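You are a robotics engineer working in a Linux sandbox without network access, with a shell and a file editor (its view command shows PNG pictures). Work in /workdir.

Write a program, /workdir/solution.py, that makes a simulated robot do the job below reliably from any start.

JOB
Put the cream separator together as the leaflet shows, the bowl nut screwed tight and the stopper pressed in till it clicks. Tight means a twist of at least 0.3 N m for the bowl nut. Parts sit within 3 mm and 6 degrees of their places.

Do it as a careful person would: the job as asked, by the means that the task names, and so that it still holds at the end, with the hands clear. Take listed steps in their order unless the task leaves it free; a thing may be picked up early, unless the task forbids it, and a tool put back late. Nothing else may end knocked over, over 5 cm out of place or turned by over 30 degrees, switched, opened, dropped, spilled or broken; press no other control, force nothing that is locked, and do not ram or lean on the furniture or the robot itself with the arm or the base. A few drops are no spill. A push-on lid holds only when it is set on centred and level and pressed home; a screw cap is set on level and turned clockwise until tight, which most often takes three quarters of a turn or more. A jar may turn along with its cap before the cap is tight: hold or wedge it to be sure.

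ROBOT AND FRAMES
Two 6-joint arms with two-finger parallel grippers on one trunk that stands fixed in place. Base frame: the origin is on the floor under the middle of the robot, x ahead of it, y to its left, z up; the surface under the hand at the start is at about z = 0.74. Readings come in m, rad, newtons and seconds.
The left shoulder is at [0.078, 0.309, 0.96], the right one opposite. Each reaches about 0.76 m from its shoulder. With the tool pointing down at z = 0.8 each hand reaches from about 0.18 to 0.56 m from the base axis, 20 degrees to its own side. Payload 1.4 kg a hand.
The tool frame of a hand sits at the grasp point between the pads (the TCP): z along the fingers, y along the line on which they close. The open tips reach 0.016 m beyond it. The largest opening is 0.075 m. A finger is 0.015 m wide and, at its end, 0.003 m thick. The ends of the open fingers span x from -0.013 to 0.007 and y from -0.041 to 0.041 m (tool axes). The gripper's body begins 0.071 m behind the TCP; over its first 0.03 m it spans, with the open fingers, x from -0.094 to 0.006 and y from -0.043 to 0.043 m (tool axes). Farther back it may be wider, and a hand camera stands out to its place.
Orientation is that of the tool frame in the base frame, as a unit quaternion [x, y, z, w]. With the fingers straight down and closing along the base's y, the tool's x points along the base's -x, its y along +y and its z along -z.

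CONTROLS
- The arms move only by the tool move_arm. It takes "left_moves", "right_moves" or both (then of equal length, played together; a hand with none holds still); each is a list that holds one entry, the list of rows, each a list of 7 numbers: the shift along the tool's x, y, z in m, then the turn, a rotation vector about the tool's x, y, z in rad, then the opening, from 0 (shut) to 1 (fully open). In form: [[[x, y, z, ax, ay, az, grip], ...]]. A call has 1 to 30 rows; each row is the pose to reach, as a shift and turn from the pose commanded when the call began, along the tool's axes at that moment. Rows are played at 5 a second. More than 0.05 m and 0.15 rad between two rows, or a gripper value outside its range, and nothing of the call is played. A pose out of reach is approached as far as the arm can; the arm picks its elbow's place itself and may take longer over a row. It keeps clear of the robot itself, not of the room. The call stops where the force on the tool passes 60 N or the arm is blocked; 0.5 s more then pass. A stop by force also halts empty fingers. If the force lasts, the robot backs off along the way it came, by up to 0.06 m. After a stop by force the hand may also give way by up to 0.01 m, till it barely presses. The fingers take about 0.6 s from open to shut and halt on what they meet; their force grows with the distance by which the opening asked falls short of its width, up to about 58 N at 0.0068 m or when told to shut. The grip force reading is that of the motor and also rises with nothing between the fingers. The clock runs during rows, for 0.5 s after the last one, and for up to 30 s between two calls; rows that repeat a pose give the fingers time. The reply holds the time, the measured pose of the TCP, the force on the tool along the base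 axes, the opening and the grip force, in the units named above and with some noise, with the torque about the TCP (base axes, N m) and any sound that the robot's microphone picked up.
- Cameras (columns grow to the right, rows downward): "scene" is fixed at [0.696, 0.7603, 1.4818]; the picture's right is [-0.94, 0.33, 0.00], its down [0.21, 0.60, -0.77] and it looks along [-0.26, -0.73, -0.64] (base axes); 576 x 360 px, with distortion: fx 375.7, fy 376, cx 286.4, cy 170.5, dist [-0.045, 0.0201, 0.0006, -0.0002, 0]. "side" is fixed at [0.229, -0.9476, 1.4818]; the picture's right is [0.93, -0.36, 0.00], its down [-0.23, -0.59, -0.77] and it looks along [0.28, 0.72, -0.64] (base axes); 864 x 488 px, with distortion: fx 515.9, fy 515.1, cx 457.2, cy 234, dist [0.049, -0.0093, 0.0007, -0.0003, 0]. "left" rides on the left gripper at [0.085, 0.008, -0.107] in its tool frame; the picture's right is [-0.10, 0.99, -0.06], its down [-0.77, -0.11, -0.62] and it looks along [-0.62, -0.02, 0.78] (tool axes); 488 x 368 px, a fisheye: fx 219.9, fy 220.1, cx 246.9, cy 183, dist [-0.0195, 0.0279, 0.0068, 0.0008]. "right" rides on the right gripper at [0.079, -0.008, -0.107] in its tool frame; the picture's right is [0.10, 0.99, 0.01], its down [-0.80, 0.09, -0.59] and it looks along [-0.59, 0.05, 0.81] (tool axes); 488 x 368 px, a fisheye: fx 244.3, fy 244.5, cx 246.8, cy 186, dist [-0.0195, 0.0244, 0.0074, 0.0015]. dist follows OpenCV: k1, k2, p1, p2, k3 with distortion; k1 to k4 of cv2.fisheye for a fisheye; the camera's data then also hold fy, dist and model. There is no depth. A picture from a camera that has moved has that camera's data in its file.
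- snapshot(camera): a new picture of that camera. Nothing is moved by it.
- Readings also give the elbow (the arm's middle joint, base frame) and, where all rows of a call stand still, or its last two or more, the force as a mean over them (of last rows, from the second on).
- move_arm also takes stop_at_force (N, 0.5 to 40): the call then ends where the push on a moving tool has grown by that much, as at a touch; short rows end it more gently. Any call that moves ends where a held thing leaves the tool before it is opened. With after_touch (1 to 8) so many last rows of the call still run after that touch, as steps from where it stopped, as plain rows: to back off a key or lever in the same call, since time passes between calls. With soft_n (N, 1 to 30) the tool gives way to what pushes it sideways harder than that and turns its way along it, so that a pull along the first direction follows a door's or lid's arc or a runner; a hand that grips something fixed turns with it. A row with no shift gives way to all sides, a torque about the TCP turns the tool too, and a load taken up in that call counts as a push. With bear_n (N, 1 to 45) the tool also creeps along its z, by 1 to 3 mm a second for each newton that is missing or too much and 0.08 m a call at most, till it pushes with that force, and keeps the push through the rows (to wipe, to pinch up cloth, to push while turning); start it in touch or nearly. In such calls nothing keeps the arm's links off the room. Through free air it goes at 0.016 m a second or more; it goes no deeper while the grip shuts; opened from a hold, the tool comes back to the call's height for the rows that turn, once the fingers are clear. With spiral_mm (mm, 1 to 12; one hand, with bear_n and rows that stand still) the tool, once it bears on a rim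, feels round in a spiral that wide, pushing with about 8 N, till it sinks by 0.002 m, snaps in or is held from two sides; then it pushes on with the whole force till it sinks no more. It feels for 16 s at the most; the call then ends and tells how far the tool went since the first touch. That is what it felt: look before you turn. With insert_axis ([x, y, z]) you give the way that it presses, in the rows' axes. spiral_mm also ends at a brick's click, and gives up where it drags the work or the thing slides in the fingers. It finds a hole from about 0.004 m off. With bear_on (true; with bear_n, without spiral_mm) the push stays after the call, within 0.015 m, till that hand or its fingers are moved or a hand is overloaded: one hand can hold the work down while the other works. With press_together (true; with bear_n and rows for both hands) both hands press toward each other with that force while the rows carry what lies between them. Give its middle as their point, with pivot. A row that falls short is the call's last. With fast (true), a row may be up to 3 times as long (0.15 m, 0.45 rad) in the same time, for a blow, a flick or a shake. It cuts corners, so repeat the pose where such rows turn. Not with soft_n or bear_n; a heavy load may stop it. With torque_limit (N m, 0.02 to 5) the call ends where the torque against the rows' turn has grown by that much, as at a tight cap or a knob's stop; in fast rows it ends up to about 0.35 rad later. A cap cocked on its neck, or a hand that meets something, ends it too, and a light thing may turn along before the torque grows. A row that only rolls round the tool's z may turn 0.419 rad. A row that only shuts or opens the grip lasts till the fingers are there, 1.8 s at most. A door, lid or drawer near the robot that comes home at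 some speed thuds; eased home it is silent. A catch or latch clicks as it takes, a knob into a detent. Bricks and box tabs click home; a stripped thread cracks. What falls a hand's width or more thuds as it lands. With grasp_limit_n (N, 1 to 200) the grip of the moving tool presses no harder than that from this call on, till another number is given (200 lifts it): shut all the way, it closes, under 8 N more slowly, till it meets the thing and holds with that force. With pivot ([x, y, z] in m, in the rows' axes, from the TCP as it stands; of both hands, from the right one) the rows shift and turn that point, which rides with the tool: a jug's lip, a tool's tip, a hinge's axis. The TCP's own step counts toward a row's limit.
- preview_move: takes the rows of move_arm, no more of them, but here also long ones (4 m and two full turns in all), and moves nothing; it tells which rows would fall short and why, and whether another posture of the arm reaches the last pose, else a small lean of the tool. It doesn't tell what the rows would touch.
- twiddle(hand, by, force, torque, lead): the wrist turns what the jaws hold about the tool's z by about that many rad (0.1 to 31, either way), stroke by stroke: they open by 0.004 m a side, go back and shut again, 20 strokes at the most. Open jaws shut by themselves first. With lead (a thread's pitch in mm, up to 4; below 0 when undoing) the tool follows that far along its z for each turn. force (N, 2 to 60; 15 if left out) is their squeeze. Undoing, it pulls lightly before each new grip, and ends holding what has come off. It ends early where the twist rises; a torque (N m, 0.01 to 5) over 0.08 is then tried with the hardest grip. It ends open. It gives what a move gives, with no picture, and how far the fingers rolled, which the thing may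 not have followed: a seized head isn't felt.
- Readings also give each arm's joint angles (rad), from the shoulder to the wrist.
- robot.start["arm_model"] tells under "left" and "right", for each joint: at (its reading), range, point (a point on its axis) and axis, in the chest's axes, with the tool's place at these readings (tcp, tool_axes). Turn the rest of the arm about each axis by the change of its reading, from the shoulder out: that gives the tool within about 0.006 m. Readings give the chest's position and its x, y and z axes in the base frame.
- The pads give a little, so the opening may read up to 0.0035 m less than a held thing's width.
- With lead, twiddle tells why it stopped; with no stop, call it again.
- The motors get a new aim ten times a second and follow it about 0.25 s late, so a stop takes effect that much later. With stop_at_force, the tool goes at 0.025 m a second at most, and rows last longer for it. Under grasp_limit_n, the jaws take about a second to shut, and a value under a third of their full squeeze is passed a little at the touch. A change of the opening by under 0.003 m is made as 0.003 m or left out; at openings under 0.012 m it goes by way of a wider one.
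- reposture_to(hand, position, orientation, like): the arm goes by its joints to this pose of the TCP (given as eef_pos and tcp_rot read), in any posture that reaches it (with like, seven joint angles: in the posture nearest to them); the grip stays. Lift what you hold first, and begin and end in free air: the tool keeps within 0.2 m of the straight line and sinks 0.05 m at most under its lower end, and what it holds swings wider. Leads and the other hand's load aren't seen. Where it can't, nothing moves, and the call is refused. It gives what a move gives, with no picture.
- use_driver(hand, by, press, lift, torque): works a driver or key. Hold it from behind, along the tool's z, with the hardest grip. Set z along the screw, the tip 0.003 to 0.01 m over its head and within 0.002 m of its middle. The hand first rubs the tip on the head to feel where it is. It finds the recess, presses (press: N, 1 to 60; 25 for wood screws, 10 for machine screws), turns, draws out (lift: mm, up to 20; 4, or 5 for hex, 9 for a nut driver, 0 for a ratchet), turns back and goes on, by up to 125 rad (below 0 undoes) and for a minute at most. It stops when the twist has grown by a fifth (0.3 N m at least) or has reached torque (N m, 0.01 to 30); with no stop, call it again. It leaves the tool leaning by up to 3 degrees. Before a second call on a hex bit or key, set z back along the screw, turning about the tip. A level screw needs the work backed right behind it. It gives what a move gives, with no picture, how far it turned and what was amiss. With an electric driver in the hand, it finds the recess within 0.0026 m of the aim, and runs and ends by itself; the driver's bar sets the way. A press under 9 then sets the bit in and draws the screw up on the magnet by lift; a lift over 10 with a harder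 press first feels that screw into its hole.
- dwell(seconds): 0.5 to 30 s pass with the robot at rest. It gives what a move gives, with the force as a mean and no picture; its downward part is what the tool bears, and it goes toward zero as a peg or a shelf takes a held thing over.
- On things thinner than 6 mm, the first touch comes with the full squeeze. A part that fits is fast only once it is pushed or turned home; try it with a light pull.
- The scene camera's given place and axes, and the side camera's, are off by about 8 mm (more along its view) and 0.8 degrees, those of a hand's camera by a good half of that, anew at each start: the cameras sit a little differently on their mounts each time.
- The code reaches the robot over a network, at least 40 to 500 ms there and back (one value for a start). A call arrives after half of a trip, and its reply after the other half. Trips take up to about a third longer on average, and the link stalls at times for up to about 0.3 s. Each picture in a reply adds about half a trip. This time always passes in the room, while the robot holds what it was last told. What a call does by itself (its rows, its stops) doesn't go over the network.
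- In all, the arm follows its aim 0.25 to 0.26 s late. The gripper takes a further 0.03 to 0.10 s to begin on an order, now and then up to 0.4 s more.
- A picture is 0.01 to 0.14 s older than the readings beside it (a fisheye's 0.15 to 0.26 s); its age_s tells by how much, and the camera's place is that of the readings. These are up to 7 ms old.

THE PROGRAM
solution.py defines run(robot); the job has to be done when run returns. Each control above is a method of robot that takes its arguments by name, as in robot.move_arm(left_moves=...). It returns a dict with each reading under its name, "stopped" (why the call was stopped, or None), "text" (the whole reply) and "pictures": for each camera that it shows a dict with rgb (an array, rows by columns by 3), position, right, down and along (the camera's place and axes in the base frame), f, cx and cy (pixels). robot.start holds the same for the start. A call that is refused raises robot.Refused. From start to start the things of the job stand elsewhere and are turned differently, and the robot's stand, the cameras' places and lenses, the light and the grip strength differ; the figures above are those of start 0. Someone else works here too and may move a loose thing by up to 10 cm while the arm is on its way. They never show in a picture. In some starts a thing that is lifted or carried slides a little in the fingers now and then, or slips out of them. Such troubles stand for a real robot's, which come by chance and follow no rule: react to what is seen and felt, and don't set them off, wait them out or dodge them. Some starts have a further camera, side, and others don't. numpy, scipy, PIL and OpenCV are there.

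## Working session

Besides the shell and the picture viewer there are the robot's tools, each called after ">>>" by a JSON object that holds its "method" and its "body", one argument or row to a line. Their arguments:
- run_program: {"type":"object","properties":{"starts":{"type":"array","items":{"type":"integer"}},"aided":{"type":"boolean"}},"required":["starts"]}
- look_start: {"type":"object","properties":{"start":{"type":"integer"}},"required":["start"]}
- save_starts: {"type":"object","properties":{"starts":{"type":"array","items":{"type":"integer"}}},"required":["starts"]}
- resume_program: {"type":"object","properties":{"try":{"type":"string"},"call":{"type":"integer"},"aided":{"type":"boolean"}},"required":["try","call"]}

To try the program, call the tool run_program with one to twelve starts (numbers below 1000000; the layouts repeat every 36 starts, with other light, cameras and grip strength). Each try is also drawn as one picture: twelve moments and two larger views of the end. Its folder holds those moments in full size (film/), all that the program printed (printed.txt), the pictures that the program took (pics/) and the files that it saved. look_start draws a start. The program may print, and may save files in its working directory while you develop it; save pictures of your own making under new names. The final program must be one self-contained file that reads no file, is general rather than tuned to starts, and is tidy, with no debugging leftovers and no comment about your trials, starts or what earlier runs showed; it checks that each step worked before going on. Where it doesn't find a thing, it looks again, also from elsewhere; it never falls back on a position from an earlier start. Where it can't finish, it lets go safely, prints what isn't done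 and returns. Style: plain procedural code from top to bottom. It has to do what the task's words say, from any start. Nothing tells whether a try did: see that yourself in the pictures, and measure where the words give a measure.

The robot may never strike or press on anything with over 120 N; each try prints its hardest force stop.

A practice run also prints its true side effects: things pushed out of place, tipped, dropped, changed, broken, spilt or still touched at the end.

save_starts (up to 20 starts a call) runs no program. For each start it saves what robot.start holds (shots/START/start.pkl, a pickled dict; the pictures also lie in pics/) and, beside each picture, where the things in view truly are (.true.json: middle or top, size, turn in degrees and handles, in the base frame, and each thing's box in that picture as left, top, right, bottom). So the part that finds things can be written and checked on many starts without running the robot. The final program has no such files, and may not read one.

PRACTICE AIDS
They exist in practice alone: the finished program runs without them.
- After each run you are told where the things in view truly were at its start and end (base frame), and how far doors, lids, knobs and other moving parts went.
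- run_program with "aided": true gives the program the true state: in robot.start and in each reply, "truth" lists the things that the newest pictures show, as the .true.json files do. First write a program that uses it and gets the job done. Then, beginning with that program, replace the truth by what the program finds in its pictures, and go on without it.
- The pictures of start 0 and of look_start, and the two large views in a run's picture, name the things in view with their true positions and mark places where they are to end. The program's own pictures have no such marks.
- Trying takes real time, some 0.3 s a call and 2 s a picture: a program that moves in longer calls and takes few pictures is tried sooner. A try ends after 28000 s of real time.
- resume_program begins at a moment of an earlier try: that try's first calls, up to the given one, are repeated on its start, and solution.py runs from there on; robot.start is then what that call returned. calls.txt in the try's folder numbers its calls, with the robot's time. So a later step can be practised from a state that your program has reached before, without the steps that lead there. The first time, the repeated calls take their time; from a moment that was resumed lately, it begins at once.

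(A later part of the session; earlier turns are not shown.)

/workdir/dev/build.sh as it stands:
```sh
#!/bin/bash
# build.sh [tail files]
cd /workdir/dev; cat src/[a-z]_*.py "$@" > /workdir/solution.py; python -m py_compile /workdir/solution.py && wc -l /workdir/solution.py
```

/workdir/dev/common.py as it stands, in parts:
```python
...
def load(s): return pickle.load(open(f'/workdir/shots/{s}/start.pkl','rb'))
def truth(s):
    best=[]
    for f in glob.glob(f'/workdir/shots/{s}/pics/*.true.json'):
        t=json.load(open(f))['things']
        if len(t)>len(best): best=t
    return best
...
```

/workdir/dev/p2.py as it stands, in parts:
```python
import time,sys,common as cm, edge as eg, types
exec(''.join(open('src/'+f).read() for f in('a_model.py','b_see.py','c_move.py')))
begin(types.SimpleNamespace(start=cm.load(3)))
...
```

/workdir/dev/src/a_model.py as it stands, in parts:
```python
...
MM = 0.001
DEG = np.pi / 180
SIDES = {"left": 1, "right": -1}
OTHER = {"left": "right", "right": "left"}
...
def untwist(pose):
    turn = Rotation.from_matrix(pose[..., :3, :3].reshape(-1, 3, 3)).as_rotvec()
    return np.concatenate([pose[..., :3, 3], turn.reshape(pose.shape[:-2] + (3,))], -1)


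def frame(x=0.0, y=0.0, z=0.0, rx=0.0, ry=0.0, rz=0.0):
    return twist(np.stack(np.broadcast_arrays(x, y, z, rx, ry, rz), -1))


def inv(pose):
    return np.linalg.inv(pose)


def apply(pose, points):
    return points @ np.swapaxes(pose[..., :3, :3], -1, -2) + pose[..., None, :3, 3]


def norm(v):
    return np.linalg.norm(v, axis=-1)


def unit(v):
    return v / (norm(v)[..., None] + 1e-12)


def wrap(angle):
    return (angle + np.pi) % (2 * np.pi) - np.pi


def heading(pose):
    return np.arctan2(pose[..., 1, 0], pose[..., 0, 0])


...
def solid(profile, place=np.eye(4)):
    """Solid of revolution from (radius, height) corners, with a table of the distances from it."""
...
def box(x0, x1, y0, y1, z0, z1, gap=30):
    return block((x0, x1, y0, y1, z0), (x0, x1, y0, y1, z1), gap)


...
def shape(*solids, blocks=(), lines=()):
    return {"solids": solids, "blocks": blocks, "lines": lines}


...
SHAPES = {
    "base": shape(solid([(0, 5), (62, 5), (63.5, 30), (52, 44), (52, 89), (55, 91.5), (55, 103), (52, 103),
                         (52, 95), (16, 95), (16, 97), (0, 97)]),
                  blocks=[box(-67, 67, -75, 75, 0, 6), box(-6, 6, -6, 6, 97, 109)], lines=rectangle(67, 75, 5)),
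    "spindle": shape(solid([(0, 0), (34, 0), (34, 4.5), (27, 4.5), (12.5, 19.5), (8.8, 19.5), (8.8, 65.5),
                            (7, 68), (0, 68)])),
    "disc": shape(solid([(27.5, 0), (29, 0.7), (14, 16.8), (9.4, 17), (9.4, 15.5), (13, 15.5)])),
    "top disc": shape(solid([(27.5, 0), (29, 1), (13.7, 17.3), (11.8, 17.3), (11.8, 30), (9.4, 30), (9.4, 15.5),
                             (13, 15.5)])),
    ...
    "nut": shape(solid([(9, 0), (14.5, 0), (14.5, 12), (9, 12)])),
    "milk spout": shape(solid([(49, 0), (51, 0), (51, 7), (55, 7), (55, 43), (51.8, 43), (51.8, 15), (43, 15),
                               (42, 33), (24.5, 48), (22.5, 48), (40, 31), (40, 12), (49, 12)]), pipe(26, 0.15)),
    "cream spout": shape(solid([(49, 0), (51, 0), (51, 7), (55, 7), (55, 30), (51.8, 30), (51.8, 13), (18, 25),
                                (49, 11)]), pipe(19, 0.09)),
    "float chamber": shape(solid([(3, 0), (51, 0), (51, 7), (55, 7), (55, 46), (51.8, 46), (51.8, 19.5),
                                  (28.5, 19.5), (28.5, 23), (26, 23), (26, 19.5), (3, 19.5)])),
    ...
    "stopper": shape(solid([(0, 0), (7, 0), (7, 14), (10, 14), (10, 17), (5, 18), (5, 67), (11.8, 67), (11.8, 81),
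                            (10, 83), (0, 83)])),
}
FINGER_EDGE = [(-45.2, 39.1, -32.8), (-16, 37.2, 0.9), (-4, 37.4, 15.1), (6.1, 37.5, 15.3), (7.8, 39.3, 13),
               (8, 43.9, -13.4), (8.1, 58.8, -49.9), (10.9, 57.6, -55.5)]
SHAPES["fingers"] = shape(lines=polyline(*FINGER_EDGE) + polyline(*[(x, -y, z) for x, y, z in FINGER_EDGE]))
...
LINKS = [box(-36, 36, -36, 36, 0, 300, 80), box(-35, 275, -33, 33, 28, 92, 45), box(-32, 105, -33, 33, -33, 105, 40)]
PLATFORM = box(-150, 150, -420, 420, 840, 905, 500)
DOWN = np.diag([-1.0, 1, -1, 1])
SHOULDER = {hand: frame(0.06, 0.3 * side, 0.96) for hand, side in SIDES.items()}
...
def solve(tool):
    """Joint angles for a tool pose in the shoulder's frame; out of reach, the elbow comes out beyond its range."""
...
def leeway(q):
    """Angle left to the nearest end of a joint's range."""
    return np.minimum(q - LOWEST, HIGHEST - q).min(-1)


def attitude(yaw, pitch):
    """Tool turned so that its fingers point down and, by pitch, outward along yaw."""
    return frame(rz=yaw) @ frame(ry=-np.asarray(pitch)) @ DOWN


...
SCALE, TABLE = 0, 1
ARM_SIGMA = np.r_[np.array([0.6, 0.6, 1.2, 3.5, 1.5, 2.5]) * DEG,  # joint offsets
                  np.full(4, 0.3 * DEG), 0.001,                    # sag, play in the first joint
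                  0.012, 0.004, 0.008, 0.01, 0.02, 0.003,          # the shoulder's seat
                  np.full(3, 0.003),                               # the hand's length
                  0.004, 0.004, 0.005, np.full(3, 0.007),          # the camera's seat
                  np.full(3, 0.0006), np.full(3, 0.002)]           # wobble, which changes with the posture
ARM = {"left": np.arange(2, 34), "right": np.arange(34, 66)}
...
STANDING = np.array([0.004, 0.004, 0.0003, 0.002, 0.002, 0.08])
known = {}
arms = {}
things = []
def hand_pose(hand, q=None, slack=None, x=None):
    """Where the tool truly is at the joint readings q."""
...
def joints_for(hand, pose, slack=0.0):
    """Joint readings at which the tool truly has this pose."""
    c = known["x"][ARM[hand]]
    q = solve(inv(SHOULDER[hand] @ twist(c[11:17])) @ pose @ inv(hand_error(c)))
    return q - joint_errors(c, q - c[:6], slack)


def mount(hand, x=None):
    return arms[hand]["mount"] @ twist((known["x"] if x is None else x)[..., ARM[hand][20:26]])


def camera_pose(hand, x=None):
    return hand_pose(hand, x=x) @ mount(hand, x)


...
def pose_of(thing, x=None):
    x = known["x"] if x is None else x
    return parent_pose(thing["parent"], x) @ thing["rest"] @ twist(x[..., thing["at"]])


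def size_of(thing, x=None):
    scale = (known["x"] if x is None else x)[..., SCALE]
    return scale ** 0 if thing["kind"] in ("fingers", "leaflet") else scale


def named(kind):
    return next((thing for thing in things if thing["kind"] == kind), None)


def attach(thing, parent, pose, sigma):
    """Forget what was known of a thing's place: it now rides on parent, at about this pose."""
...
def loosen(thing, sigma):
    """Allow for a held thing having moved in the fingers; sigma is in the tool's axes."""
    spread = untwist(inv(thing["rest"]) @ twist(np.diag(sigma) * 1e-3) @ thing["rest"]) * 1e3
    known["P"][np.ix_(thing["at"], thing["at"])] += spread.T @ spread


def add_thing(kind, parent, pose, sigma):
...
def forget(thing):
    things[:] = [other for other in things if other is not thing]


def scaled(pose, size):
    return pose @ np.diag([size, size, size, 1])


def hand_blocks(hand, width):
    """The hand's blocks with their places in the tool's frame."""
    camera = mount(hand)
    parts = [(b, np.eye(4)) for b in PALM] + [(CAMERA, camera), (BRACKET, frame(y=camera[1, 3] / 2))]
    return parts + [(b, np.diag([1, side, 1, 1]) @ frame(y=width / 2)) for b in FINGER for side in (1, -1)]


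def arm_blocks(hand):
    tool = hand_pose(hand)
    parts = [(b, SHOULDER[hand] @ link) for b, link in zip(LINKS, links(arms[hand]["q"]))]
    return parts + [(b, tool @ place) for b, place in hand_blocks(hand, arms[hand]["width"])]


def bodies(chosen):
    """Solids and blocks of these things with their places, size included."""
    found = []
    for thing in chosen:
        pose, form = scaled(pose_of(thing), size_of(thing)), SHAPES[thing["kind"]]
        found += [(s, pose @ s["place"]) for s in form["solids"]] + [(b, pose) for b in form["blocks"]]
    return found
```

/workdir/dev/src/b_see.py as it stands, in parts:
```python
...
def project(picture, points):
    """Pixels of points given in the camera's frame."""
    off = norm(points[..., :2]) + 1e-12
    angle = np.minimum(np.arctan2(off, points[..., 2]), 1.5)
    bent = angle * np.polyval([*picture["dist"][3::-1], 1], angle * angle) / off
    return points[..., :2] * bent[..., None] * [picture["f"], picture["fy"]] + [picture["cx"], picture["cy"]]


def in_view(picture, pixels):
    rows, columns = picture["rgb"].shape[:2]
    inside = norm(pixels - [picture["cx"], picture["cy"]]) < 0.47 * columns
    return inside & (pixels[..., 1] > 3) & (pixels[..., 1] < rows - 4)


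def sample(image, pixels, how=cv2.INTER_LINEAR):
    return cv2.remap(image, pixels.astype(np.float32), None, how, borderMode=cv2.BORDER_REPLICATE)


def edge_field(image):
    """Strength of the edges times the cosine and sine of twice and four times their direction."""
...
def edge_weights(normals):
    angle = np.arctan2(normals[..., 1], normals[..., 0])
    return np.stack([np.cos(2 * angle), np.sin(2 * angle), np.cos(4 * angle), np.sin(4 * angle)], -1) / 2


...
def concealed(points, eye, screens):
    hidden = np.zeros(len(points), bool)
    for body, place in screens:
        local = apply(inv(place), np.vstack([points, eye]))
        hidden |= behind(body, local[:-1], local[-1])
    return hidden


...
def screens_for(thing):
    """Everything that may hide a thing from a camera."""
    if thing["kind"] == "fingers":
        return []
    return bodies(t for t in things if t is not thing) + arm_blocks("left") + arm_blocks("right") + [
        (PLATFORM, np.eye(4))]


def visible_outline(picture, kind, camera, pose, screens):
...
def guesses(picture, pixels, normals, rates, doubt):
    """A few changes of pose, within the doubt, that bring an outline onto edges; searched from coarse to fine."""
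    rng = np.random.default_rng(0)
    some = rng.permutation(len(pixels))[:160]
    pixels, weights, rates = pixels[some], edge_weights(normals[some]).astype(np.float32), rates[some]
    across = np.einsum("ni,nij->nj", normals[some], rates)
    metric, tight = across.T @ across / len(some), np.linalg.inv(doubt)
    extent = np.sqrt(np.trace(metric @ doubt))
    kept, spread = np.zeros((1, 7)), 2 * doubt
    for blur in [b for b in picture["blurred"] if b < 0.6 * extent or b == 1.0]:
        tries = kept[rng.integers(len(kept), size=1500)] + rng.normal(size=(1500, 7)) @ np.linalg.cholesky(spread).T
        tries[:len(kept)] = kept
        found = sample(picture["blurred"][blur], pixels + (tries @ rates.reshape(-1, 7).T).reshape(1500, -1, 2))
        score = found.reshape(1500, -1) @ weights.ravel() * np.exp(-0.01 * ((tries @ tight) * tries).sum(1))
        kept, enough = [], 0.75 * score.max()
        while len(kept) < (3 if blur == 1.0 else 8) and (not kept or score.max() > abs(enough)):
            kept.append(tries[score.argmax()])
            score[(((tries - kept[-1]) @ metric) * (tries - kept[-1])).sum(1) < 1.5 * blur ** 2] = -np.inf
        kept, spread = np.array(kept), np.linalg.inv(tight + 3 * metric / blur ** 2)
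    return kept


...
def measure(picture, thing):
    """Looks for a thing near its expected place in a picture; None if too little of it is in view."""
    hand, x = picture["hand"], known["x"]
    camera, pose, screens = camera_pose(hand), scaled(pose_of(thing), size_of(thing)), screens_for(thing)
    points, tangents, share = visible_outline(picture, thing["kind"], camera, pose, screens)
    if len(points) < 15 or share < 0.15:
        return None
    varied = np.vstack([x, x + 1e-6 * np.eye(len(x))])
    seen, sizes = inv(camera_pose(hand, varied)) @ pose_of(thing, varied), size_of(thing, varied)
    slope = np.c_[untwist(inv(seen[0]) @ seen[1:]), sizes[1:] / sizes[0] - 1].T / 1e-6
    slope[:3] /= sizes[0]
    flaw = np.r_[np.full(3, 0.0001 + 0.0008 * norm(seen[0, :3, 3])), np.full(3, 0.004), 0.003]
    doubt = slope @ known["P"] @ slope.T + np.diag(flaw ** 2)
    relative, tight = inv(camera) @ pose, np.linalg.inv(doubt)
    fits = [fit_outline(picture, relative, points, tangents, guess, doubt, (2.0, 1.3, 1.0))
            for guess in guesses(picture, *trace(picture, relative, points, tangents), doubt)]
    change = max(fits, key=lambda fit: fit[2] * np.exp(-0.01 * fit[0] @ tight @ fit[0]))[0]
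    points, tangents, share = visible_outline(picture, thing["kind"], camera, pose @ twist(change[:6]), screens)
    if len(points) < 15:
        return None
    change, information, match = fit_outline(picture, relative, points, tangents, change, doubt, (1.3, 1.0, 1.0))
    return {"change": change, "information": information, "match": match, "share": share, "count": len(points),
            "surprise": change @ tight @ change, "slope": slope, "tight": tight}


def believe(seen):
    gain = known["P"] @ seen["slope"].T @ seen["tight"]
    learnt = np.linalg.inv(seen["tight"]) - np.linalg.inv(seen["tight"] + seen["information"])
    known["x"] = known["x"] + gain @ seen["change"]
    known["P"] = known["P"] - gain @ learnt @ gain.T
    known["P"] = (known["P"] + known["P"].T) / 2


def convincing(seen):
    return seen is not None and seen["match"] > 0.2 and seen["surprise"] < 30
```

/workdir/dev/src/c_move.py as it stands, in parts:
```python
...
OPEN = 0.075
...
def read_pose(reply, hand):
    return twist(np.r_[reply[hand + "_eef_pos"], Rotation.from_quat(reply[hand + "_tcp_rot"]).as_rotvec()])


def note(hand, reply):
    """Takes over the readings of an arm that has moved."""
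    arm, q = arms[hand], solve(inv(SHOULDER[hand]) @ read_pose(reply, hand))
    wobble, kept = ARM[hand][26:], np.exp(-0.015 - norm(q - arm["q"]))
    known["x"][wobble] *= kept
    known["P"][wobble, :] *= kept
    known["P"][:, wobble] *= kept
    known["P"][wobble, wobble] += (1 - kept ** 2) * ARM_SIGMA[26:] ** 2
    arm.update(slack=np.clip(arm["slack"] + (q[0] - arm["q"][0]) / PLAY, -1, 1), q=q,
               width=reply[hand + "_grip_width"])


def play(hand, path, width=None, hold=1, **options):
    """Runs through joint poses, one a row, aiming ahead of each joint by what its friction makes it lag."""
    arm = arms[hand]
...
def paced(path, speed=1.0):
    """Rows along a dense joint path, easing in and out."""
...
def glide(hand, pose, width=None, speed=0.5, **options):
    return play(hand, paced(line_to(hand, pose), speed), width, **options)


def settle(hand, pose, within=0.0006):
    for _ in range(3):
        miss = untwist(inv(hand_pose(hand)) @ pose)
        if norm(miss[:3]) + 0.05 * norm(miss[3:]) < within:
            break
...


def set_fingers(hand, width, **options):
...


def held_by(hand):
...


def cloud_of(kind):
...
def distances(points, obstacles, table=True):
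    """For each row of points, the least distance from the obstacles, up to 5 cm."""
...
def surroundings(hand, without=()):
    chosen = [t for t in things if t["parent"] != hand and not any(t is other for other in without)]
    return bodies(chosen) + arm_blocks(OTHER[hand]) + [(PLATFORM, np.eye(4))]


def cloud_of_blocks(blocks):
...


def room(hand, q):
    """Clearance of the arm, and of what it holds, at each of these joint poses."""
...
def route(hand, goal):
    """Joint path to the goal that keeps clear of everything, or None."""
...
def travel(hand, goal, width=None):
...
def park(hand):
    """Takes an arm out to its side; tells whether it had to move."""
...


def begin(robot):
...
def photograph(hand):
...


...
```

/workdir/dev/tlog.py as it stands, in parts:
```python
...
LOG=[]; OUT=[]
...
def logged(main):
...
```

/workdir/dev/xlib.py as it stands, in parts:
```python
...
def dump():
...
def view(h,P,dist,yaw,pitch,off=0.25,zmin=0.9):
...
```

```bash
cd /workdir/dev/src; python - <<'E'
s=open('a_model.py').read()
s=s.replace('''PLATFORM = box(-150, 150, -420, 420, 840, 905, 500)''','''TRUNK = [(box(-150, 155, -425, 425, 790, 838, 500), np.eye(4))] + [
    (box(15, 105, -45, 45, 838, 960, 500), frame(y=0.3 * side)) for side in SIDES.values()]''')
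s=s.replace('''                            (10, 83), (0, 83)])),
''','''                            (10, 83), (0, 83)])),
    "rack": shape(blocks=[box(-80, 80, -160, 160, 0, 10, 500)]),
    "peg": shape(solid([(0, 10), (14, 10), (14, 41), (7, 41), (7, 46), (0, 46)])),
''')
open('a_model.py','w').write(s)
s=open('b_see.py').read()
s=s.replace(''' + [
        (PLATFORM, np.eye(4))]''',' + TRUNK')
s=s.replace('''        tries = kept[rng.integers(len(kept), size=1500)] + rng.normal(size=(1500, 7)) @ np.linalg.cholesky(spread).T''','''        count = 12000 if blur == 4.0 and extent > 10 else 1500
        tries = kept[rng.integers(len(kept), size=count)] + rng.normal(size=(count, 7)) @ np.linalg.cholesky(spread).T''').replace('reshape(1500,','reshape(count,')
open('b_see.py','w').write(s)
s=open('c_move.py').read()
s=s.replace('[(PLATFORM, np.eye(4))]','TRUNK')
s=s.replace('''def note(hand, reply):
    """Takes over the readings of an arm that has moved."""
    arm, q = arms[hand], solve(inv(SHOULDER[hand]) @ read_pose(reply, hand))
    wobble, kept = ARM[hand][26:], np.exp(-0.015 - norm(q - arm["q"]))
''','''def shake(hand, q):
    """The farther an arm moves, the less is known of its wobble."""
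    wobble, kept = ARM[hand][26:], np.exp(-0.015 - norm(q - arms[hand]["q"]))
''').replace('''ARM_SIGMA[26:] ** 2
''','''ARM_SIGMA[26:] ** 2


def note(hand, reply):
    arm, q = arms[hand], solve(inv(SHOULDER[hand]) @ read_pose(reply, hand))
    shake(hand, q)
''')
s=s[:s.index('\n\nSURVEY')]
open('c_move.py','w').write(s)
E
cat > d_find.py <<'E'


# ---------------------------------------------------------------- finding things

SURVEY = [(0.30, 0.25, 1.00, 0.1, 0.05), (0.30, 0.30, 0.98, -1.3, 0.0), (0.34, 0.00, 1.00, -0.1, 0.6),
          (0.40, 0.10, 1.04, -0.6, 0.5), (0.53, 0.10, 1.02, -0.3, 0.5), (0.47, 0.19, 1.00, -1.1, 0.4),
          (0.54, 0.34, 1.01, 0.0, 0.38), (0.36, 0.42, 1.00, 0.7, 0.15)]
CELL = 0.0025
GRID = np.dstack(np.meshgrid(np.arange(0.12, 0.96, CELL), np.arange(-0.8, 0.72, CELL)))
RINGS = {"spindle": [(34, 3), (27, 4.5), (8.5, 66)], "disc": [(29, 0.7), (14, 17), (8.5, 17)],
         "top disc": [(29, 1), (11.8, 30), (9.4, 30)], "hood": [(33.5, 23), (16, 53), (9.2, 53)],
         "nut": [(14.5, 10), (9, 12)], "milk spout": [(55, 43), (51.8, 43), (22.5, 48)],
         "cream spout": [(55, 30), (51.8, 30), (18, 25)], "float chamber": [(55, 46), (51.8, 46), (27, 22)],
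         "float": [(24, 9), (24, 3), (7, 23)], "hopper": [(100, 81), (96.8, 81), (53.2, 10)],
         "stopper": [(11.8, 81), (11.8, 70), (10, 17)]}
TINTS = {"base": (1, -1, 0), "top disc": (1, 0, -1), "nut": (1, 0, -1), "cream spout": (1, 0, -1)}
RACKED = {"disc": 26, "top disc": 26, "stopper": 24}


def recall(picture):
    """Sets the arms' readings to those of a picture."""
    for hand in SIDES:
        if (arms[hand]["q"] != picture["arms"][hand]["q"]).any():
            shake(hand, picture["arms"][hand]["q"])
        arms[hand].update(picture["arms"][hand])


def sight(picture, thing):
    """Updates a thing from a picture. Gives how well it matched, or None if it is out of sight."""
    seen = measure(picture, thing)
    if convincing(seen):
        believe(seen)
    return seen and seen["match"] * (seen["surprise"] < 30)


def from_above(picture, height):
    """The picture laid flat on a level plane, and how well it shows each spot of that plane."""
    recall(picture)
    camera = camera_pose(picture["hand"])
    plane = np.dstack([GRID, np.full(GRID.shape[:2], height)])
    pixels = project(picture, apply(inv(camera), plane))
    some = plane[2::4, 2::4]
    free = ~concealed(some.reshape(-1, 3), camera[:3, 3], arm_blocks("left") + arm_blocks("right") + TRUNK)
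    free = cv2.resize(free.reshape(some.shape[:2]).astype(np.float32), GRID.shape[1::-1]) > 0.9
    quality = np.minimum(1, 4 * (0.3 / norm(plane - camera[:3, 3])) ** 4) * free * in_view(picture, pixels)
    return sample(picture["image"], pixels), quality.astype(np.float32), camera[:3, 3]


def peaks(score, count, apart):
    score, found = score.copy(), []
    for _ in range(count):
        found.append(GRID[np.unravel_index(score.argmax(), score.shape)])
        score[norm(GRID - found[-1]) < apart] = -np.inf
    return found


def ring_votes(views, kind, lift):
    """For each spot of the table, how well the circles of a thing that stood there would show."""
    votes, weights, scale = 0, 0.7, known["x"][SCALE]
    for (field, quality, eye), (radius, height) in itertools.product(views, RINGS[kind]):
        grown = 1 / (1 - (lift + height) * MM * scale / (eye[2] - known["x"][TABLE]))
        size = radius * MM * scale * grown / CELL
        x, y = np.meshgrid(*[np.arange(-int(size) - 3, int(size) + 4)] * 2)
        ring, angle = np.exp(-(np.hypot(x, y) - size) ** 2), 2 * np.arctan2(y, x)
        ring /= ring.sum()
        vote = cv2.filter2D(field[0], -1, ring * np.cos(angle)) + cv2.filter2D(field[1], -1, ring * np.sin(angle))
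        cells = (eye[:2] + (GRID - eye[:2]) * grown - GRID[0, 0]) / CELL
        votes = votes + sample(vote, cells)
        weights = weights + sample(cv2.blur(quality, (int(2 * size),) * 2), cells)
    return votes / weights


def pipe_heading(pictures, kind, spot):
    """The turn of a spout at which its pipe shows best."""
    angles, score = np.arange(0, 2 * np.pi, 0.03), 0
    sides = np.array([(0, y, z) for y in (-7, 7) for z in range(8, 72, 6)]) * MM
    poses = scaled(frame(*spot, rz=angles), known["x"][SCALE]) @ SHAPES[kind]["solids"][1]["place"]
    for picture in pictures:
        recall(picture)
        camera = camera_pose(picture["hand"])
        pixels, ahead = (project(picture, apply(inv(camera) @ poses, sides + [0, 0, k])) for k in (0, MM))
        hidden = concealed(apply(poses, sides).reshape(-1, 3), camera[:3, 3], arm_blocks(picture["hand"]))
        aligned = (sample(picture["blurred"][1.0], pixels) * edge_weights((ahead - pixels)[..., ::-1] * [1, -1])).sum(2)
        aligned *= in_view(picture, pixels) & ~hidden.reshape(aligned.shape)
        score = score + aligned.reshape(len(angles), 2, -1).mean(2).min(1)
    return angles[np.argmax(score)]


def radius_of(kind):
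    return SHAPES[kind]["solids"][0]["profile"][:, 0].max() * known["x"][SCALE]


def height_of(kind):
    return SHAPES[kind]["solids"][0]["profile"][:, 1].max() * known["x"][SCALE]


def snapshot_of_knowledge():
    return known["x"].copy(), known["P"].copy(), [dict(thing) for thing in things], list(things)


def restore(saved):
    known["x"], known["P"], things[:] = saved[0].copy(), saved[1].copy(), saved[3]
    for thing, copy in zip(things, saved[2]):
        thing.update(copy)


def find(kind, pictures, views, lifts, count=1):
    """Adds up to count things of a kind, standing upright at one of these heights over the table."""
    trials, before = [], snapshot_of_knowledge()
    for lift in lifts:
        votes = ring_votes(views, kind, lift)
        for other in things:
            if SHAPES[other["kind"]]["solids"]:
                votes[norm(GRID - pose_of(other)[:2, 3]) < 0.8 * (radius_of(other["kind"]) + radius_of(kind))] = -1
        for spot in peaks(votes, 5 + count, radius_of(kind)):
            cell = tuple(np.round((spot - GRID[0, 0]) / CELL).astype(int)[::-1])
            rank = [-cv2.blur(view[1], (15, 15))[cell] / norm(view[2][:2] - spot + 1j * 0.1) for view in views]
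            best = [pictures[k] for k in np.argsort(rank)[:5]]
            spot = (*spot, known["x"][TABLE] + lift * MM * known["x"][SCALE])
            turn = pipe_heading(best, kind, spot) if "spout" in kind else 0.0
            thing, matches = add_thing(kind, "table", frame(*spot, rz=turn), STANDING), []
            for picture in best:
                recall(picture)
                matches.append(sight(picture, thing))
            matches = [match for match in matches if match is not None]
            trials.append((sum(matches) / (len(matches) + 0.5), pose_of(thing), best))
            restore(before)
    trials.sort(key=lambda trial: -trial[0])
    say(kind, [(round(float(t[0]), 2), *t[1][:2, 3].round(2).tolist()) for t in trials[count - 1:count + 2]])
    found = []
    for score, pose, best in trials[:count]:
        if score > 0.25:
            found.append(add_thing(kind, "table", pose, STANDING))
            for picture in best:
                recall(picture)
                sight(picture, found[-1])
    return found


def lock_on_base(pictures):
    """First calibration of an arm: finds the red base in one picture and follows it through the others."""
    trials, before = [], snapshot_of_knowledge()
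    for first in range(len(pictures)):
        ordered = pictures[first:] + pictures[:first]
        if not named("base"):
            flat, quality, _ = from_above(ordered[0], known["x"][TABLE] + 0.09)
            red = np.clip((flat[..., 0] - flat[..., 1]) / flat[..., 0] - 0.1, 0, 0.12) * (quality > 0.2)
            spot = peaks(cv2.GaussianBlur(red, (0, 0), 0.03 / CELL), 1, 0)[0]
            add_thing("base", "table", frame(*spot, known["x"][TABLE]), STANDING * [5, 5, 1, 1, 1, 1])
        score = 0
        for picture in ordered:
            recall(picture)
            score += sight(picture, named("base")) or 0
        trials.append((score, snapshot_of_knowledge()))
        restore(before)
    say('base', [round(float(t[0]), 2) for t in trials])
    score, best = max(trials, key=lambda trial: trial[0])
    restore(best)
    return score > 0.8


def flatten(pictures):
    views = []
    for picture in pictures:
        flat, quality, eye = from_above(picture, known["x"][TABLE])
        views.append((edge_field(flat).transpose(2, 0, 1)[:2] * quality, quality, eye))
    return views


def review(pictures):
    """Runs the filter afresh over the pictures, starting from what is now known."""
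    known["P"] = np.diag(np.r_[0.05, 0.008, ARM_SIGMA, ARM_SIGMA, np.zeros(len(known["x"]) - 66)] ** 2)
    for thing in things:
        known["P"][thing["at"], thing["at"]] = STANDING ** 2
    for picture in pictures[::2]:
        recall(picture)
        fingers = add_thing("fingers", picture["hand"], hand_pose(picture["hand"]), np.zeros(6))
        sight(picture, fingers)
        forget(fingers)
        known["x"], known["P"] = known["x"][:-6], known["P"][:-6, :-6]
    for picture in pictures:
        recall(picture)
        take_in(picture)


def take_in(picture, reach=0.5):
    """Updates all things near the camera, those that look largest first."""
    eye = camera_pose(picture["hand"])[:3, 3]
    near = [(norm(pose_of(t)[:3, 3] - eye), t) for t in things if t["kind"] in RINGS or t["kind"] == "base"]
    for distance, thing in sorted(near, key=lambda pair: pair[0] / radius_of(pair[1]["kind"])):
        thing["match"] = sight(picture, thing) if distance < reach else None


def survey():
    pictures = []
    for hand in SIDES:
        if hand_pose(hand)[2, 3] < 0.99:
            glide(hand, frame(z=0.99 - hand_pose(hand)[2, 3]) @ hand_pose(hand), speed=1)
    for hand, side in SIDES.items():
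        park(OTHER[hand])
        for x, y, z, yaw, pitch in SURVEY:
            travel(hand, joints_for(hand, frame(x, side * y, z) @ attitude(side * yaw, pitch)))
            pictures.append(photograph(hand))
    review(pictures)
    for first in (0, len(SURVEY)):
        lock_on_base([pictures[first + k] for k in (3, 2, 5, 4)])
    views = flatten(pictures)
    for kind in ("hopper", "cream spout", "milk spout", "float chamber"):
        find(kind, pictures, views, [0])
    review(pictures)
    views = flatten(pictures)
    for kind in ("top disc", "disc", "stopper", "hood", "spindle", "float", "nut"):
        find(kind, pictures, views, [RACKED.get(kind, 0)], 6 if kind == "disc" else 1)
    review(pictures)
    return pictures
E
cd ..; cat > rp.py <<'E'
import time,sys,glob,pickle,types,common as cm, edge as eg
exec(''.join(open(f).read() for f in sorted(glob.glob('/workdir/dev/src/[a-z]_*.py'))))
def say(*a): print(*a)
def getlog(run,s):
    L=cm.log(run,s); d=glob.glob(f'/workdir/runs/{int(run):03d}_start{s}')[0]; F=[f for f in sorted(glob.glob(d+'/pics/*.png'),key=lambda f:int(f.split('/')[-1].split('_')[0])) if '/000_' not in f]
    P=[p for e in L[1:] for p in e[2].get('pictures',{}).values()]
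    for p,f in zip(P,F[len(F)-len(P):]): p['rgb']=cv2.imread(f)[...,::-1].copy()
    return L
class Replay:
    def __init__(s,L): s.L=L; s.i=0; s.start=L[0][2]
    def __getattr__(s,n):
        def f(**k):
            s.i+=1; assert s.L[s.i][0]==n,(s.i,n,s.L[s.i][0]); return s.L[s.i][2]
        return f
def overlay(p,k=2,only=None):
    im=cm.up(p['rgb'],k); cam=camera_pose(p['hand'])
    for t in things:
        if only and t['kind'] not in only or not(SHAPES[t['kind']]['solids'] or SHAPES[t['kind']]['lines']): continue
        pose=scaled(pose_of(t),size_of(t)); P=visible_outline(p,t['kind'],cam,pose,screens_for(t))[0]
        for u,v in (project(p,apply(inv(cam)@pose,P))+.5)*k-.5: cv2.circle(im,(int(u*16),int(v*16)),9,(0,255,0),-1,cv2.LINE_AA,4)
    return np.ascontiguousarray(im[::-1,::-1])
KN={'brass':'top disc','milk':'milk spout','cream':'cream spout','chamber':'float chamber'}
def compare(tr):
    O,s=eg.things(tr); o=[]
    for (n,c),t in zip(O,tr):
        T=[pose_of(x) for x in things if x['kind']==KN.get(n,n)]
        if not T: o.append(n+' MISSING'); continue
        T=min(T,key=lambda T:norm(T[:3,3]-c)); o.append('%s %.0f'%(n[:3],norm(T[:2,3]-c[:2])*1e3)+(' (%.0f)'%(wrap(heading(T)-t['yaw']*DEG)/DEG) if n in('milk','cream') else ''))
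    print('  s %.3f/%.3f'%(known['x'][0],s),'dz %.1f'%((known['x'][1]-O[0][1][2])*1e3),'yaw %.1f/%d'%(heading(pose_of(named('base')))/DEG,tr[-1]['yaw']+90),*o)
E
cat > p3.py <<'E'
exec(open('rp.py').read())
for s in sys.argv[2:]:
    t=time.time(); L=getlog(sys.argv[1],s); begin(Replay(L)); P=survey(); print(s,time.time()-t); compare(cm.truth(s))
E
python p3.py 8 3 0 22 > o1.txt 2>&1 & python p3.py 8 8 24 9; wait; cat o1.txt
```

```text
base [1.82, 1.92, 1.98, 1.97]
base [1.99, 2.0, 1.97, 1.98]
hopper [(0.49, 0.66, -0.41), (0.13, 0.64, 0.31), (0.12, 0.41, -0.37)]
cream spout [(0.54, 0.64, 0.31), (0.37, 0.39, -0.37), (0.22, 0.7, 0.11)]
milk spout [(0.41, 0.39, -0.37), (0.31, 0.69, 0.11), (0.12, 0.19, -0.27)]
float chamber [(0.41, 0.68, 0.11), (0.12, 0.45, 0.28), (0.11, 0.43, 0.13)]
top disc [(0.36, 0.53, 0.2), (0.28, 0.54, 0.35), (0.28, 0.45, 0.29)]
disc [(0.31, 0.46, 0.36), (0.17, 0.65, -0.23), (0.16, 0.81, 0.12)]
stopper [(0.42, 0.52, 0.12), (0.13, 0.36, -0.29), (0.12, 0.2, -0.21)]
hood [(0.51, 0.44, -0.05), (0.14, 0.13, -0.16), (0.11, 0.26, -0.35)]
spindle [(0.41, 0.46, -0.17), (0.16, 0.68, -0.24), (0.13, 0.26, -0.35)]
float [(0.41, 0.68, -0.23), (0.18, 0.36, 0.4), (0.16, 0.39, -0.25)]
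nut [(0.48, 0.39, -0.26), (0.17, 0.52, 0.02), (0.15, 0.52, -0.1)]
8 49.4639048576355
  s 0.946/0.940 dz 0.0 yaw -6.9/-6 spi 8 dis 3 dis 3 dis 4 dis 4 dis 3 dis 4 bra 5 hoo 6 mil 10 (-1) cre 5 (-0) cha 6 flo 9 hop 13 nut 9 sto 5
base [1.77, 1.87, 1.88, 1.75]
base [1.69, 1.71, 1.68, 1.45]
hopper [(0.37, 0.56, -0.53), (0.14, 0.69, 0.24), (0.13, 0.33, -0.49)]
cream spout [(0.46, 0.32, -0.48), (0.32, 0.67, 0.24), (0.13, 0.64, -0.06)]
milk spout [(0.49, 0.66, 0.24), (0.2, 0.63, -0.06), (0.12, 0.17, -0.17)]
float chamber [(0.31, 0.63, -0.06), (0.13, 0.45, 0.21), (0.12, 0.36, 0.14)]
top disc [(0.4, 0.44, 0.05), (0.32, 0.46, 0.22), (0.3, 0.37, 0.23)]
disc [(0.36, 0.36, 0.06), (0.17, 0.42, -0.33), (0.13, 0.44, -0.03)]
stopper [(0.09, 0.15, -0.36), (0.09, 0.15, -0.32), (0.08, 0.15, -0.34)]
hood [(0.46, 0.42, -0.33), (0.12, 0.3, -0.28), (0.11, 0.14, -0.29)]
spindle [(0.45, 0.38, -0.15), (0.13, 0.3, -0.28), (0.13, 0.2, -0.48)]
float [(0.44, 0.3, -0.28), (0.14, 0.29, 0.03), (0.14, 0.17, -0.15)]
nut [(0.47, 0.3, 0.02), (0.21, 0.44, -0.03), (0.17, 0.43, -0.25)]
24 48.135276556015015
  s 1.015/1.005 dz 6.0 yaw -4.8/-6 spi 2 dis 4 dis 3 dis 1 dis 0 dis 4 dis 3 bra 3 hoo 5 mil 7 (1) cre 8 (-0) cha 5 flo 4 hop 16 nut 2 stopper MISSING
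base [1.86, 1.36, 1.87, 1.72]
base [2.21, 2.2, 2.21, 2.22]
hopper [(0.58, 0.63, -0.31), (0.17, 0.54, 0.39), (0.14, 0.47, -0.38)]
cream spout [(0.54, 0.53, 0.39), (0.4, 0.45, -0.38), (0.26, 0.62, 0.19)]
milk spout [(0.45, 0.45, -0.38), (0.31, 0.61, 0.2), (0.12, 0.18, 0.45)]
float chamber [(0.46, 0.61, 0.2), (0.12, 0.36, 0.11), (0.12, 0.42, 0.27)]
top disc [(0.41, 0.43, 0.19), (0.36, 0.33, 0.34), (0.34, 0.42, 0.27)]
disc [(0.38, 0.41, 0.35), (0.16, 0.76, 0.24), (0.15, 0.3, -0.45)]
stopper [(0.45, 0.44, 0.12), (0.12, 0.48, 0.39), (0.11, 0.21, -0.2)]
hood [(0.44, 0.69, -0.09), (0.13, 0.19, -0.15), (0.12, 0.33, -0.53)]
spindle [(0.45, 0.42, -0.21), (0.15, 0.51, 0.2), (0.11, 0.2, 0.48)]
float [(0.45, 0.5, 0.2), (0.16, 0.39, -0.13), (0.13, 0.19, -0.14)]
nut [(0.54, 0.39, -0.14), (0.21, 0.49, -0.1), (0.15, 0.47, 0.02)]
9 47.17774724960327
  s 0.973/0.975 dz 1.3 yaw 7.0/6 spi 5 dis 7 dis 7 dis 6 dis 6 dis 7 dis 7 bra 7 hoo 8 mil 6 (1) cre 10 (-0) cha 8 flo 7 hop 6 nut 4 sto 6
base [2.03, 2.08, 2.01, 2.07]
base [2.08, 2.04, 1.99, 2.08]
hopper [(0.57, 0.55, -0.26), (0.15, 0.52, 0.33), (0.14, 0.21, -0.33)]
cream spout [(0.59, 0.52, 0.34), (0.43, 0.21, -0.33), (0.23, 0.53, 0.12)]
milk spout [(0.47, 0.21, -0.33), (0.31, 0.53, 0.12), (0.18, 0.12, 0.1)]
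float chamber [(0.49, 0.53, 0.12), (0.16, 0.12, 0.1), (0.12, 0.66, -0.0)]
top disc [(0.42, 0.36, 0.24), (0.36, 0.28, 0.33), (0.35, 0.37, 0.32)]
disc [(0.37, 0.38, 0.41), (0.18, 0.66, 0.0), (0.17, 0.37, -0.22)]
stopper [(0.51, 0.35, 0.15), (0.12, 0.46, 0.34), (0.12, 0.25, 0.37)]
hood [(0.54, 0.37, -0.22), (0.16, 0.7, 0.3), (0.14, 0.15, 0.18)]
spindle [(0.5, 0.34, -0.14), (0.16, 0.15, 0.15), (0.14, 0.16, 0.21)]
float [(0.45, 0.54, 0.0), (0.15, 0.22, -0.16), (0.12, 0.12, -0.2)]
nut [(0.57, 0.22, -0.16), (0.15, 0.68, 0.22), (0.14, 0.34, -0.06)]
3 49.66477870941162
  s 1.053/1.050 dz 3.4 yaw -5.9/-6 spi 13 dis 15 dis 15 dis 15 dis 14 dis 15 dis 14 bra 14 hoo 12 mil 13 (0) cre 14 (0) cha 11 flo 11 hop 12 nut 14 sto 13
base [2.01, 1.68, 1.99, 1.95]
base [2.02, 2.01, 2.01, 2.02]
hopper [(0.52, 0.62, -0.44), (0.13, 0.4, -0.48), (0.13, 0.18, -0.24)]
cream spout [(0.62, 0.71, 0.26), (0.39, 0.39, -0.47), (0.24, 0.67, 0.09)]
milk spout [(0.49, 0.38, -0.47), (0.3, 0.66, 0.1), (0.11, 0.16, 0.18)]
float chamber [(0.45, 0.66, 0.1), (0.14, 0.42, 0.36), (0.13, 0.41, 0.19)]
top disc [(0.45, 0.5, 0.19), (0.34, 0.5, 0.27), (0.33, 0.42, 0.28)]
disc [(0.41, 0.42, 0.36), (0.19, 0.38, -0.16), (0.16, 0.49, 0.11)]
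stopper [(0.45, 0.49, 0.11), (0.15, 0.15, 0.43), (0.14, 0.33, -0.36)]
hood [(0.5, 0.38, -0.16), (0.18, 0.82, 0.3), (0.14, 0.14, 0.17)]
spindle [(0.48, 0.59, -0.19), (0.16, 0.37, -0.25), (0.13, 0.19, -0.14)]
float [(0.47, 0.38, -0.26), (0.16, 0.13, 0.46), (0.15, 0.35, -0.35)]
nut [(0.57, 0.35, -0.36), (0.18, 0.5, -0.11), (0.17, 0.5, 0.02)]
0 46.814640045166016
  s 1.040/1.040 dz 2.1 yaw -3.4/-3 spi 4 dis 2 dis 1 dis 1 dis 1 dis 2 dis 2 bra 2 hoo 4 mil 7 (-0) cre 3 (-1) cha 3 flo 5 hop 7 nut 5 sto 2
base [1.8, 1.11, 1.81, 1.8]
base [1.95, 1.93, 1.94, 1.94]
hopper [(0.52, 0.66, -0.42), (0.13, 0.36, -0.43), (0.12, 0.57, 0.35)]
cream spout [(0.51, 0.36, -0.42), (0.33, 0.58, 0.36), (0.21, 0.6, 0.14)]
milk spout [(0.41, 0.57, 0.36), (0.28, 0.59, 0.15), (0.1, 0.73, -0.01)]
float chamber [(0.41, 0.59, 0.15), (0.12, 0.36, 0.13), (0.11, 0.22, 0.26)]
top disc [(0.35, 0.45, 0.2), (0.33, 0.46, 0.37), (0.33, 0.37, 0.37)]
disc [(0.37, 0.46, 0.37), (0.16, 0.45, 0.36), (0.16, 0.45, -0.16)]
stopper [(0.42, 0.45, 0.12), (0.15, 0.45, -0.16), (0.12, 0.15, -0.42)]
hood [(0.46, 0.48, -0.15), (0.15, 0.76, 0.28), (0.12, 0.18, -0.15)]
spindle [(0.42, 0.34, -0.0), (0.17, 0.34, -0.09), (0.11, 0.75, 0.12)]
float [(0.46, 0.35, -0.1), (0.22, 0.13, -0.45), (0.14, 0.31, 0.25)]
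nut [(0.43, 0.3, 0.25), (0.16, 0.46, -0.1), (0.15, 0.46, 0.03)]
22 47.12841725349426
  s 1.011/1.010 dz -2.5 yaw -2.5/-3 spi 4 dis 7 dis 7 dis 6 dis 5 dis 7 dis 7 bra 6 hoo 4 mil 8 (1) cre 4 (0) cha 7 flo 4 hop 5 nut 6 sto 6
```

```bash
cd /workdir/dev/src; cat > e_handle.py <<'E'


# ---------------------------------------------------------------- looking, picking and placing

# Ways to hold each part: offset from its axis, height of the fingertips, width there, and room left for the approach.
GRIPS = {"spindle": [(0, 36, 17.6, 24)], "disc": [(0, -7, 58, 20)], "top disc": [(0, 19, 23.6, 24)],
         "hood": [(0, 43.5, 32, 24)], "nut": [(0, 2, 29, 24)], "float": [(0, 11, 14, 18)],
         "milk spout": [(53.4, 30, 3.2, 7), (-53.4, 30, 3.2, 7)],
         "cream spout": [(53.4, 18, 3.2, 10), (-53.4, 18, 3.2, 10)],
         "float chamber": [(53.4, 27, 3.2, 18), (-53.4, 27, 3.2, 18)],
         "hopper": [(0, 12, 22.6, 22), (98.4, 54, 3.2, 20), (-98.4, 54, 3.2, 20)],
         "stopper": [(0, 64, 23.6, 24)]}
PITCHES = np.arange(-5, 66, 5) * DEG
TURNS = np.arange(0, 360, 7.5) * DEG


def grip_pose(grip, pitch, turn):
    """The tool in the part's frame, with the middle of the fingertips' pads on the place that they hold."""
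    scale, drop = known["x"][SCALE] * MM, 0.0065 * np.cos(pitch) + 0.008 * np.sin(abs(pitch))
    pad = frame(rz=turn) @ frame(y=grip[0] * scale, z=grip[1] * scale + drop) @ attitude(0, pitch)
    return pad @ frame(0.001, 0, -0.0095)


def opening(grip):
    return min(OPEN, (grip[2] * known["x"][SCALE] + grip[3]) * MM)


def upright(pose):
    return frame(*pose[:3, 3], rz=heading(pose))


def ease(hand, tools, width, close_by, rise):
    """How easily a hand takes each tool pose, and that much higher: 1 is with ease, 0 or less not at all.

    The fingers may come near the table and the things in close_by.
    """
    flat = tools.reshape(-1, 4, 4)
    both = np.stack([flat, frame(z=rise) @ flat])
    q = joints_for(hand, both)
    result = np.minimum(leeway(q).min(0) / 0.15 - 0.1, 1)
    able = result > 0
    if able.any():
        blocks = hand_blocks(hand, width)
        body, fingers = (apply(both[:, able], cloud_of_blocks(part)) for part in (blocks[:4], blocks[4:]))
        far = bodies(t for t in things if t["parent"] not in SIDES and not any(t is c for c in close_by)) + TRUNK
        clear = np.minimum(distances(body, far + bodies(close_by)), distances(fingers, far, table=False)).min(0)
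        result[able] = np.minimum(result[able], (clear - 0.003) / 0.014)
    result = np.where(result > 0, result * (1 - 0.12 * norm(q[0, :, 4:])), result)
    return result.reshape(tools.shape[:-2])


def grip_ease(hand, kind, pose, close_by, rise):
    """The ease of every grip, pitch and turn for a part at a pose."""
    table = [ease(hand, pose @ grip_pose(grip, PITCHES[:, None], TURNS), opening(grip), close_by, rise)
             * (0.4 if grip[0] and kind == "hopper" else 1) for grip in GRIPS[kind]]
    return np.array(table) * (1 - 0.3 * abs(PITCHES[:, None] - 15 * DEG))


def approach_height(kind):
    return height_of(kind) * (kind != "hopper") - min(g[1] for g in GRIPS[kind]) * MM * known["x"][SCALE] * (
        kind != "hopper") + 0.02 + 0.015 * (kind == "hopper")


def stack():
    return [thing for thing in things if "base" in (thing["kind"], thing["parent"])]


def neighbours(thing):
    """A thing and what it stands on."""
    return [t for t in things if t is thing or t["kind"] == "rack"]


def look(hand):
    picture = photograph(hand)
    take_in(picture)
    say('look', hand, [(t['kind'][:5], round(float(t['match']), 2)) for t in things if t.get('match') is not None and (t['match'] < .25 or t['parent'] != 'table')])
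    return picture


def view(hand, points, without=(), elevation=0.6):
    """Takes a free hand's camera to where it sees these points well, unless it does so already."""
    rng, middle, count = np.random.default_rng(0), points.mean(0), 1500
    ray = unit(np.c_[-rng.uniform(0.0, 0.45, count), rng.uniform(-0.35, 0.35, count), np.ones(count)])
    offset = mount(hand)[:3, 3] + ray * rng.uniform(0.16, 0.34, (count, 1))
    turned = attitude(rng.uniform(-2, 2, count), rng.uniform(-0.1, 1.4, count))
    q = joints_for(hand, frame(*middle) @ turned @ frame(*-offset.T))
    q = np.vstack([arms[hand]["q"], q[leeway(q) > 0.05][:300]])
    cameras = hand_pose(hand, q) @ mount(hand)
    towards, other = cameras[:, :3, 3] - middle, unit(camera_pose(OTHER[hand])[:3, 3] - middle)
    merit = -4 * norm(towards) - 0.6 * abs(np.arcsin(unit(towards)[:, 2]) - elevation)
    merit -= 0.6 * abs(unit(towards[:, :2]) @ other[:2]) * bool(held_by(OTHER[hand]))
    merit[0] += 0.25
    merit[room(hand, q) < np.r_[0.03, np.full(len(q) - 1, 0.045)]] = -np.inf
    screens = surroundings(hand, without)
    own, picture = hand_blocks(hand, arms[hand]["width"]), known["robot"].start["pictures"][hand]
    best = np.argsort(-merit)[:25]
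    for k in best:
        fingers = [(b, hand_pose(hand, q[k]) @ place) for b, place in own]
        shown = in_view(picture, project(picture, apply(inv(cameras[k]), points)))
        merit[k] += 2 * np.mean(shown & ~concealed(points, cameras[k, :3, 3], screens + fingers))
    best = best[merit[best].argmax()]
    if best and np.isfinite(merit[best]):
        path = route(hand, q[best])
        if path is not None:
            play(hand, paced(path))


def view_thing(hand, thing, elevation=0.6):
    points = apply(scaled(pose_of(thing), size_of(thing)), cloud_of(thing["kind"]))
    view(hand, points[::len(points) // 30 + 1], [thing], elevation)


def make_way(hand, poses):
    """Parks the other arm if it is near where this hand is going."""
    cloud = apply(np.array(poses), cloud_of_blocks(hand_blocks(hand, OPEN)))
    if distances(cloud, arm_blocks(OTHER[hand]), table=False).min() < 0.035:
        park(OTHER[hand])


def pick(thing, hand, grip, pitch, turn):
    kind, rise = thing["kind"], frame(z=approach_height(thing["kind"]))
    hold = grip_pose(grip, pitch, turn)
    make_way(hand, [upright(pose_of(thing)) @ hold, rise @ upright(pose_of(thing)) @ hold])
    travel(hand, joints_for(hand, rise @ upright(pose_of(thing)) @ hold), opening(grip))
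    look(hand)
    say('pick', kind, hand, grip, round(pitch / DEG), thing["match"], untwist(inv(rise @ upright(pose_of(thing)) @ hold) @ hand_pose(hand)) * 1e3)
    settle(hand, rise @ upright(pose_of(thing)) @ hold, 0.15 * grip[3] * MM)
    glide(hand, frame(z=0.002) @ upright(pose_of(thing)) @ hold, speed=0.25)
    look(hand)
    say(' down', thing["match"], untwist(inv(upright(pose_of(thing)) @ hold) @ hand_pose(hand)) * 1e3)
    settle(hand, upright(pose_of(thing)) @ hold, 0.001)
    say(' settled', untwist(inv(upright(pose_of(thing)) @ hold) @ hand_pose(hand)) * 1e3)
    reply = set_fingers(hand, 0)
    say(' shut', arms[hand]["width"], reply[hand + "_finger_force"], grip[2] * size_of(thing))
    if kind in RACKED:
        add_thing("peg", "table", frame(*pose_of(thing)[:2, 3], known["x"][TABLE]), STANDING)
    tool = hand_pose(hand)
    aside = (inv(tool) @ pose_of(thing) @ hold)[1, 3]
    attach(thing, hand, tool @ frame(y=-aside) @ inv(tool) @ pose_of(thing), np.zeros(6))
    loosen(thing, [0.0015, 0.0006, 0.0015, 0.03, 0.05, 0.03])
    glide(hand, rise @ tool, speed=0.25)
    look(hand)
    say(' lifted', thing["match"], known["x"][thing["at"]] * 1e3, arms[hand]["width"])


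def choose(thing, seat, rise):
    """The easiest way to take a part straight to its seat: ease, hand, grip, pitch, turn there and turn here."""
    kind, options = thing["kind"], []
    for hand in SIDES:
        here = grip_ease(hand, kind, upright(pose_of(thing)), neighbours(thing), approach_height(kind))
        there = grip_ease(hand, kind, seat, stack() + [thing], rise)
        both = np.minimum(here, there if "spout" in kind else there.max(2, keepdims=True))
        g, p, t = np.unravel_index((both + 0.1 * here).argmax(), both.shape)
        spin = 0 if "spout" in kind else TURNS[there[g, p].argmax()] - TURNS[t]
        options.append((both[g, p, t], hand, GRIPS[kind][g], PITCHES[p], TURNS[t], spin))
    return max(options)
E
cd ..; cat >> tlog.py <<'E'
def checkpoint(name):
    pickle.dump(({k:v for k,v in known.items() if k!='robot'},arms,things,{h:dict(p) for h,p in known['robot'].start['pictures'].items() if h in SIDES}),open('state_%s.pkl'%name.replace(' ','_'),'wb')); say('CHECKPOINT',name,'call',len(LOG)-1)
def resume(robot,f):
    k,a,t,p=pickle.load(open(f,'rb')); known.update(k,robot=robot); arms.update(a); things[:]=t; robot.start=dict(robot.start,pictures=p)
def lasttruth(name):
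    for e in LOG[::-1]:
        if e[0]=='snapshot': return [(t['centre'],t['foot_top_z'][0],t['yaw'],t['tilt']) for t in e[2].get('truth',[]) if name in t['name'] and (name!='cone' or t['centre'][2]>.8)]
E
cat > x6.py <<'E'
def main(robot):
    begin(robot); survey(); checkpoint('survey')
    t=named('spindle'); s=known['x'][0]; seat=lambda:upright(pose_of(named('base')))@frame(z=97*MM*known['x'][0])
    e,h,g,p,turn,spin=choose(t,seat(),0.03); say(e,h,g,p,turn,spin)
    pick(t,h,g,p,turn); say(lasttruth('spindle'),pose_of(t)[:3,3]); o=OTHER[h]
    travel(h,joints_for(h,frame(.36,-.1*SIDES[o],1.05)@attitude(.6*SIDES[o],p+1.0)))
    for el in(0.0,-.3):
        view(o,apply(pose_of(t),np.array([[.02,0,-.003],[-.02,0,-.003],[0,.02,-.003],[0,-.02,-.003]])),[],el); look(o)
    tool=lambda z:seat()@frame(z=z,rz=spin)@inv(pose_of(t))@hand_pose(h)
    off=lambda:(untwist(inv(seat())@pose_of(t)@frame(rz=-spin))*1e3).round(1)
    make_way(h,[tool(.03)]); travel(h,joints_for(h,tool(.03))); say(off()); loosen(t,[.001,.0003,.001,.01,.03,.01]); look(h); say(off())
    view_thing(o,t); look(o); say(off())
    glide(h,tool(.018)); say(off()); look(h); look(o); say(off(),lasttruth('spindle')); checkpoint('above')
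    for i in range(12):
        z=off()[2]*MM; r=glide(h,tool(z-.002)); say(off(),r[h+'_contact_force'],r[h+'_torque'],r['stopped'])
        if r[h+'_contact_force'][2]>20: break
    look(h); look(o); say(off(),lasttruth('spindle')); say(r['text'])
run=logged(main)
E
./build.sh tlog.py x6.py
```

```text
1182 /workdir/solution.py
```

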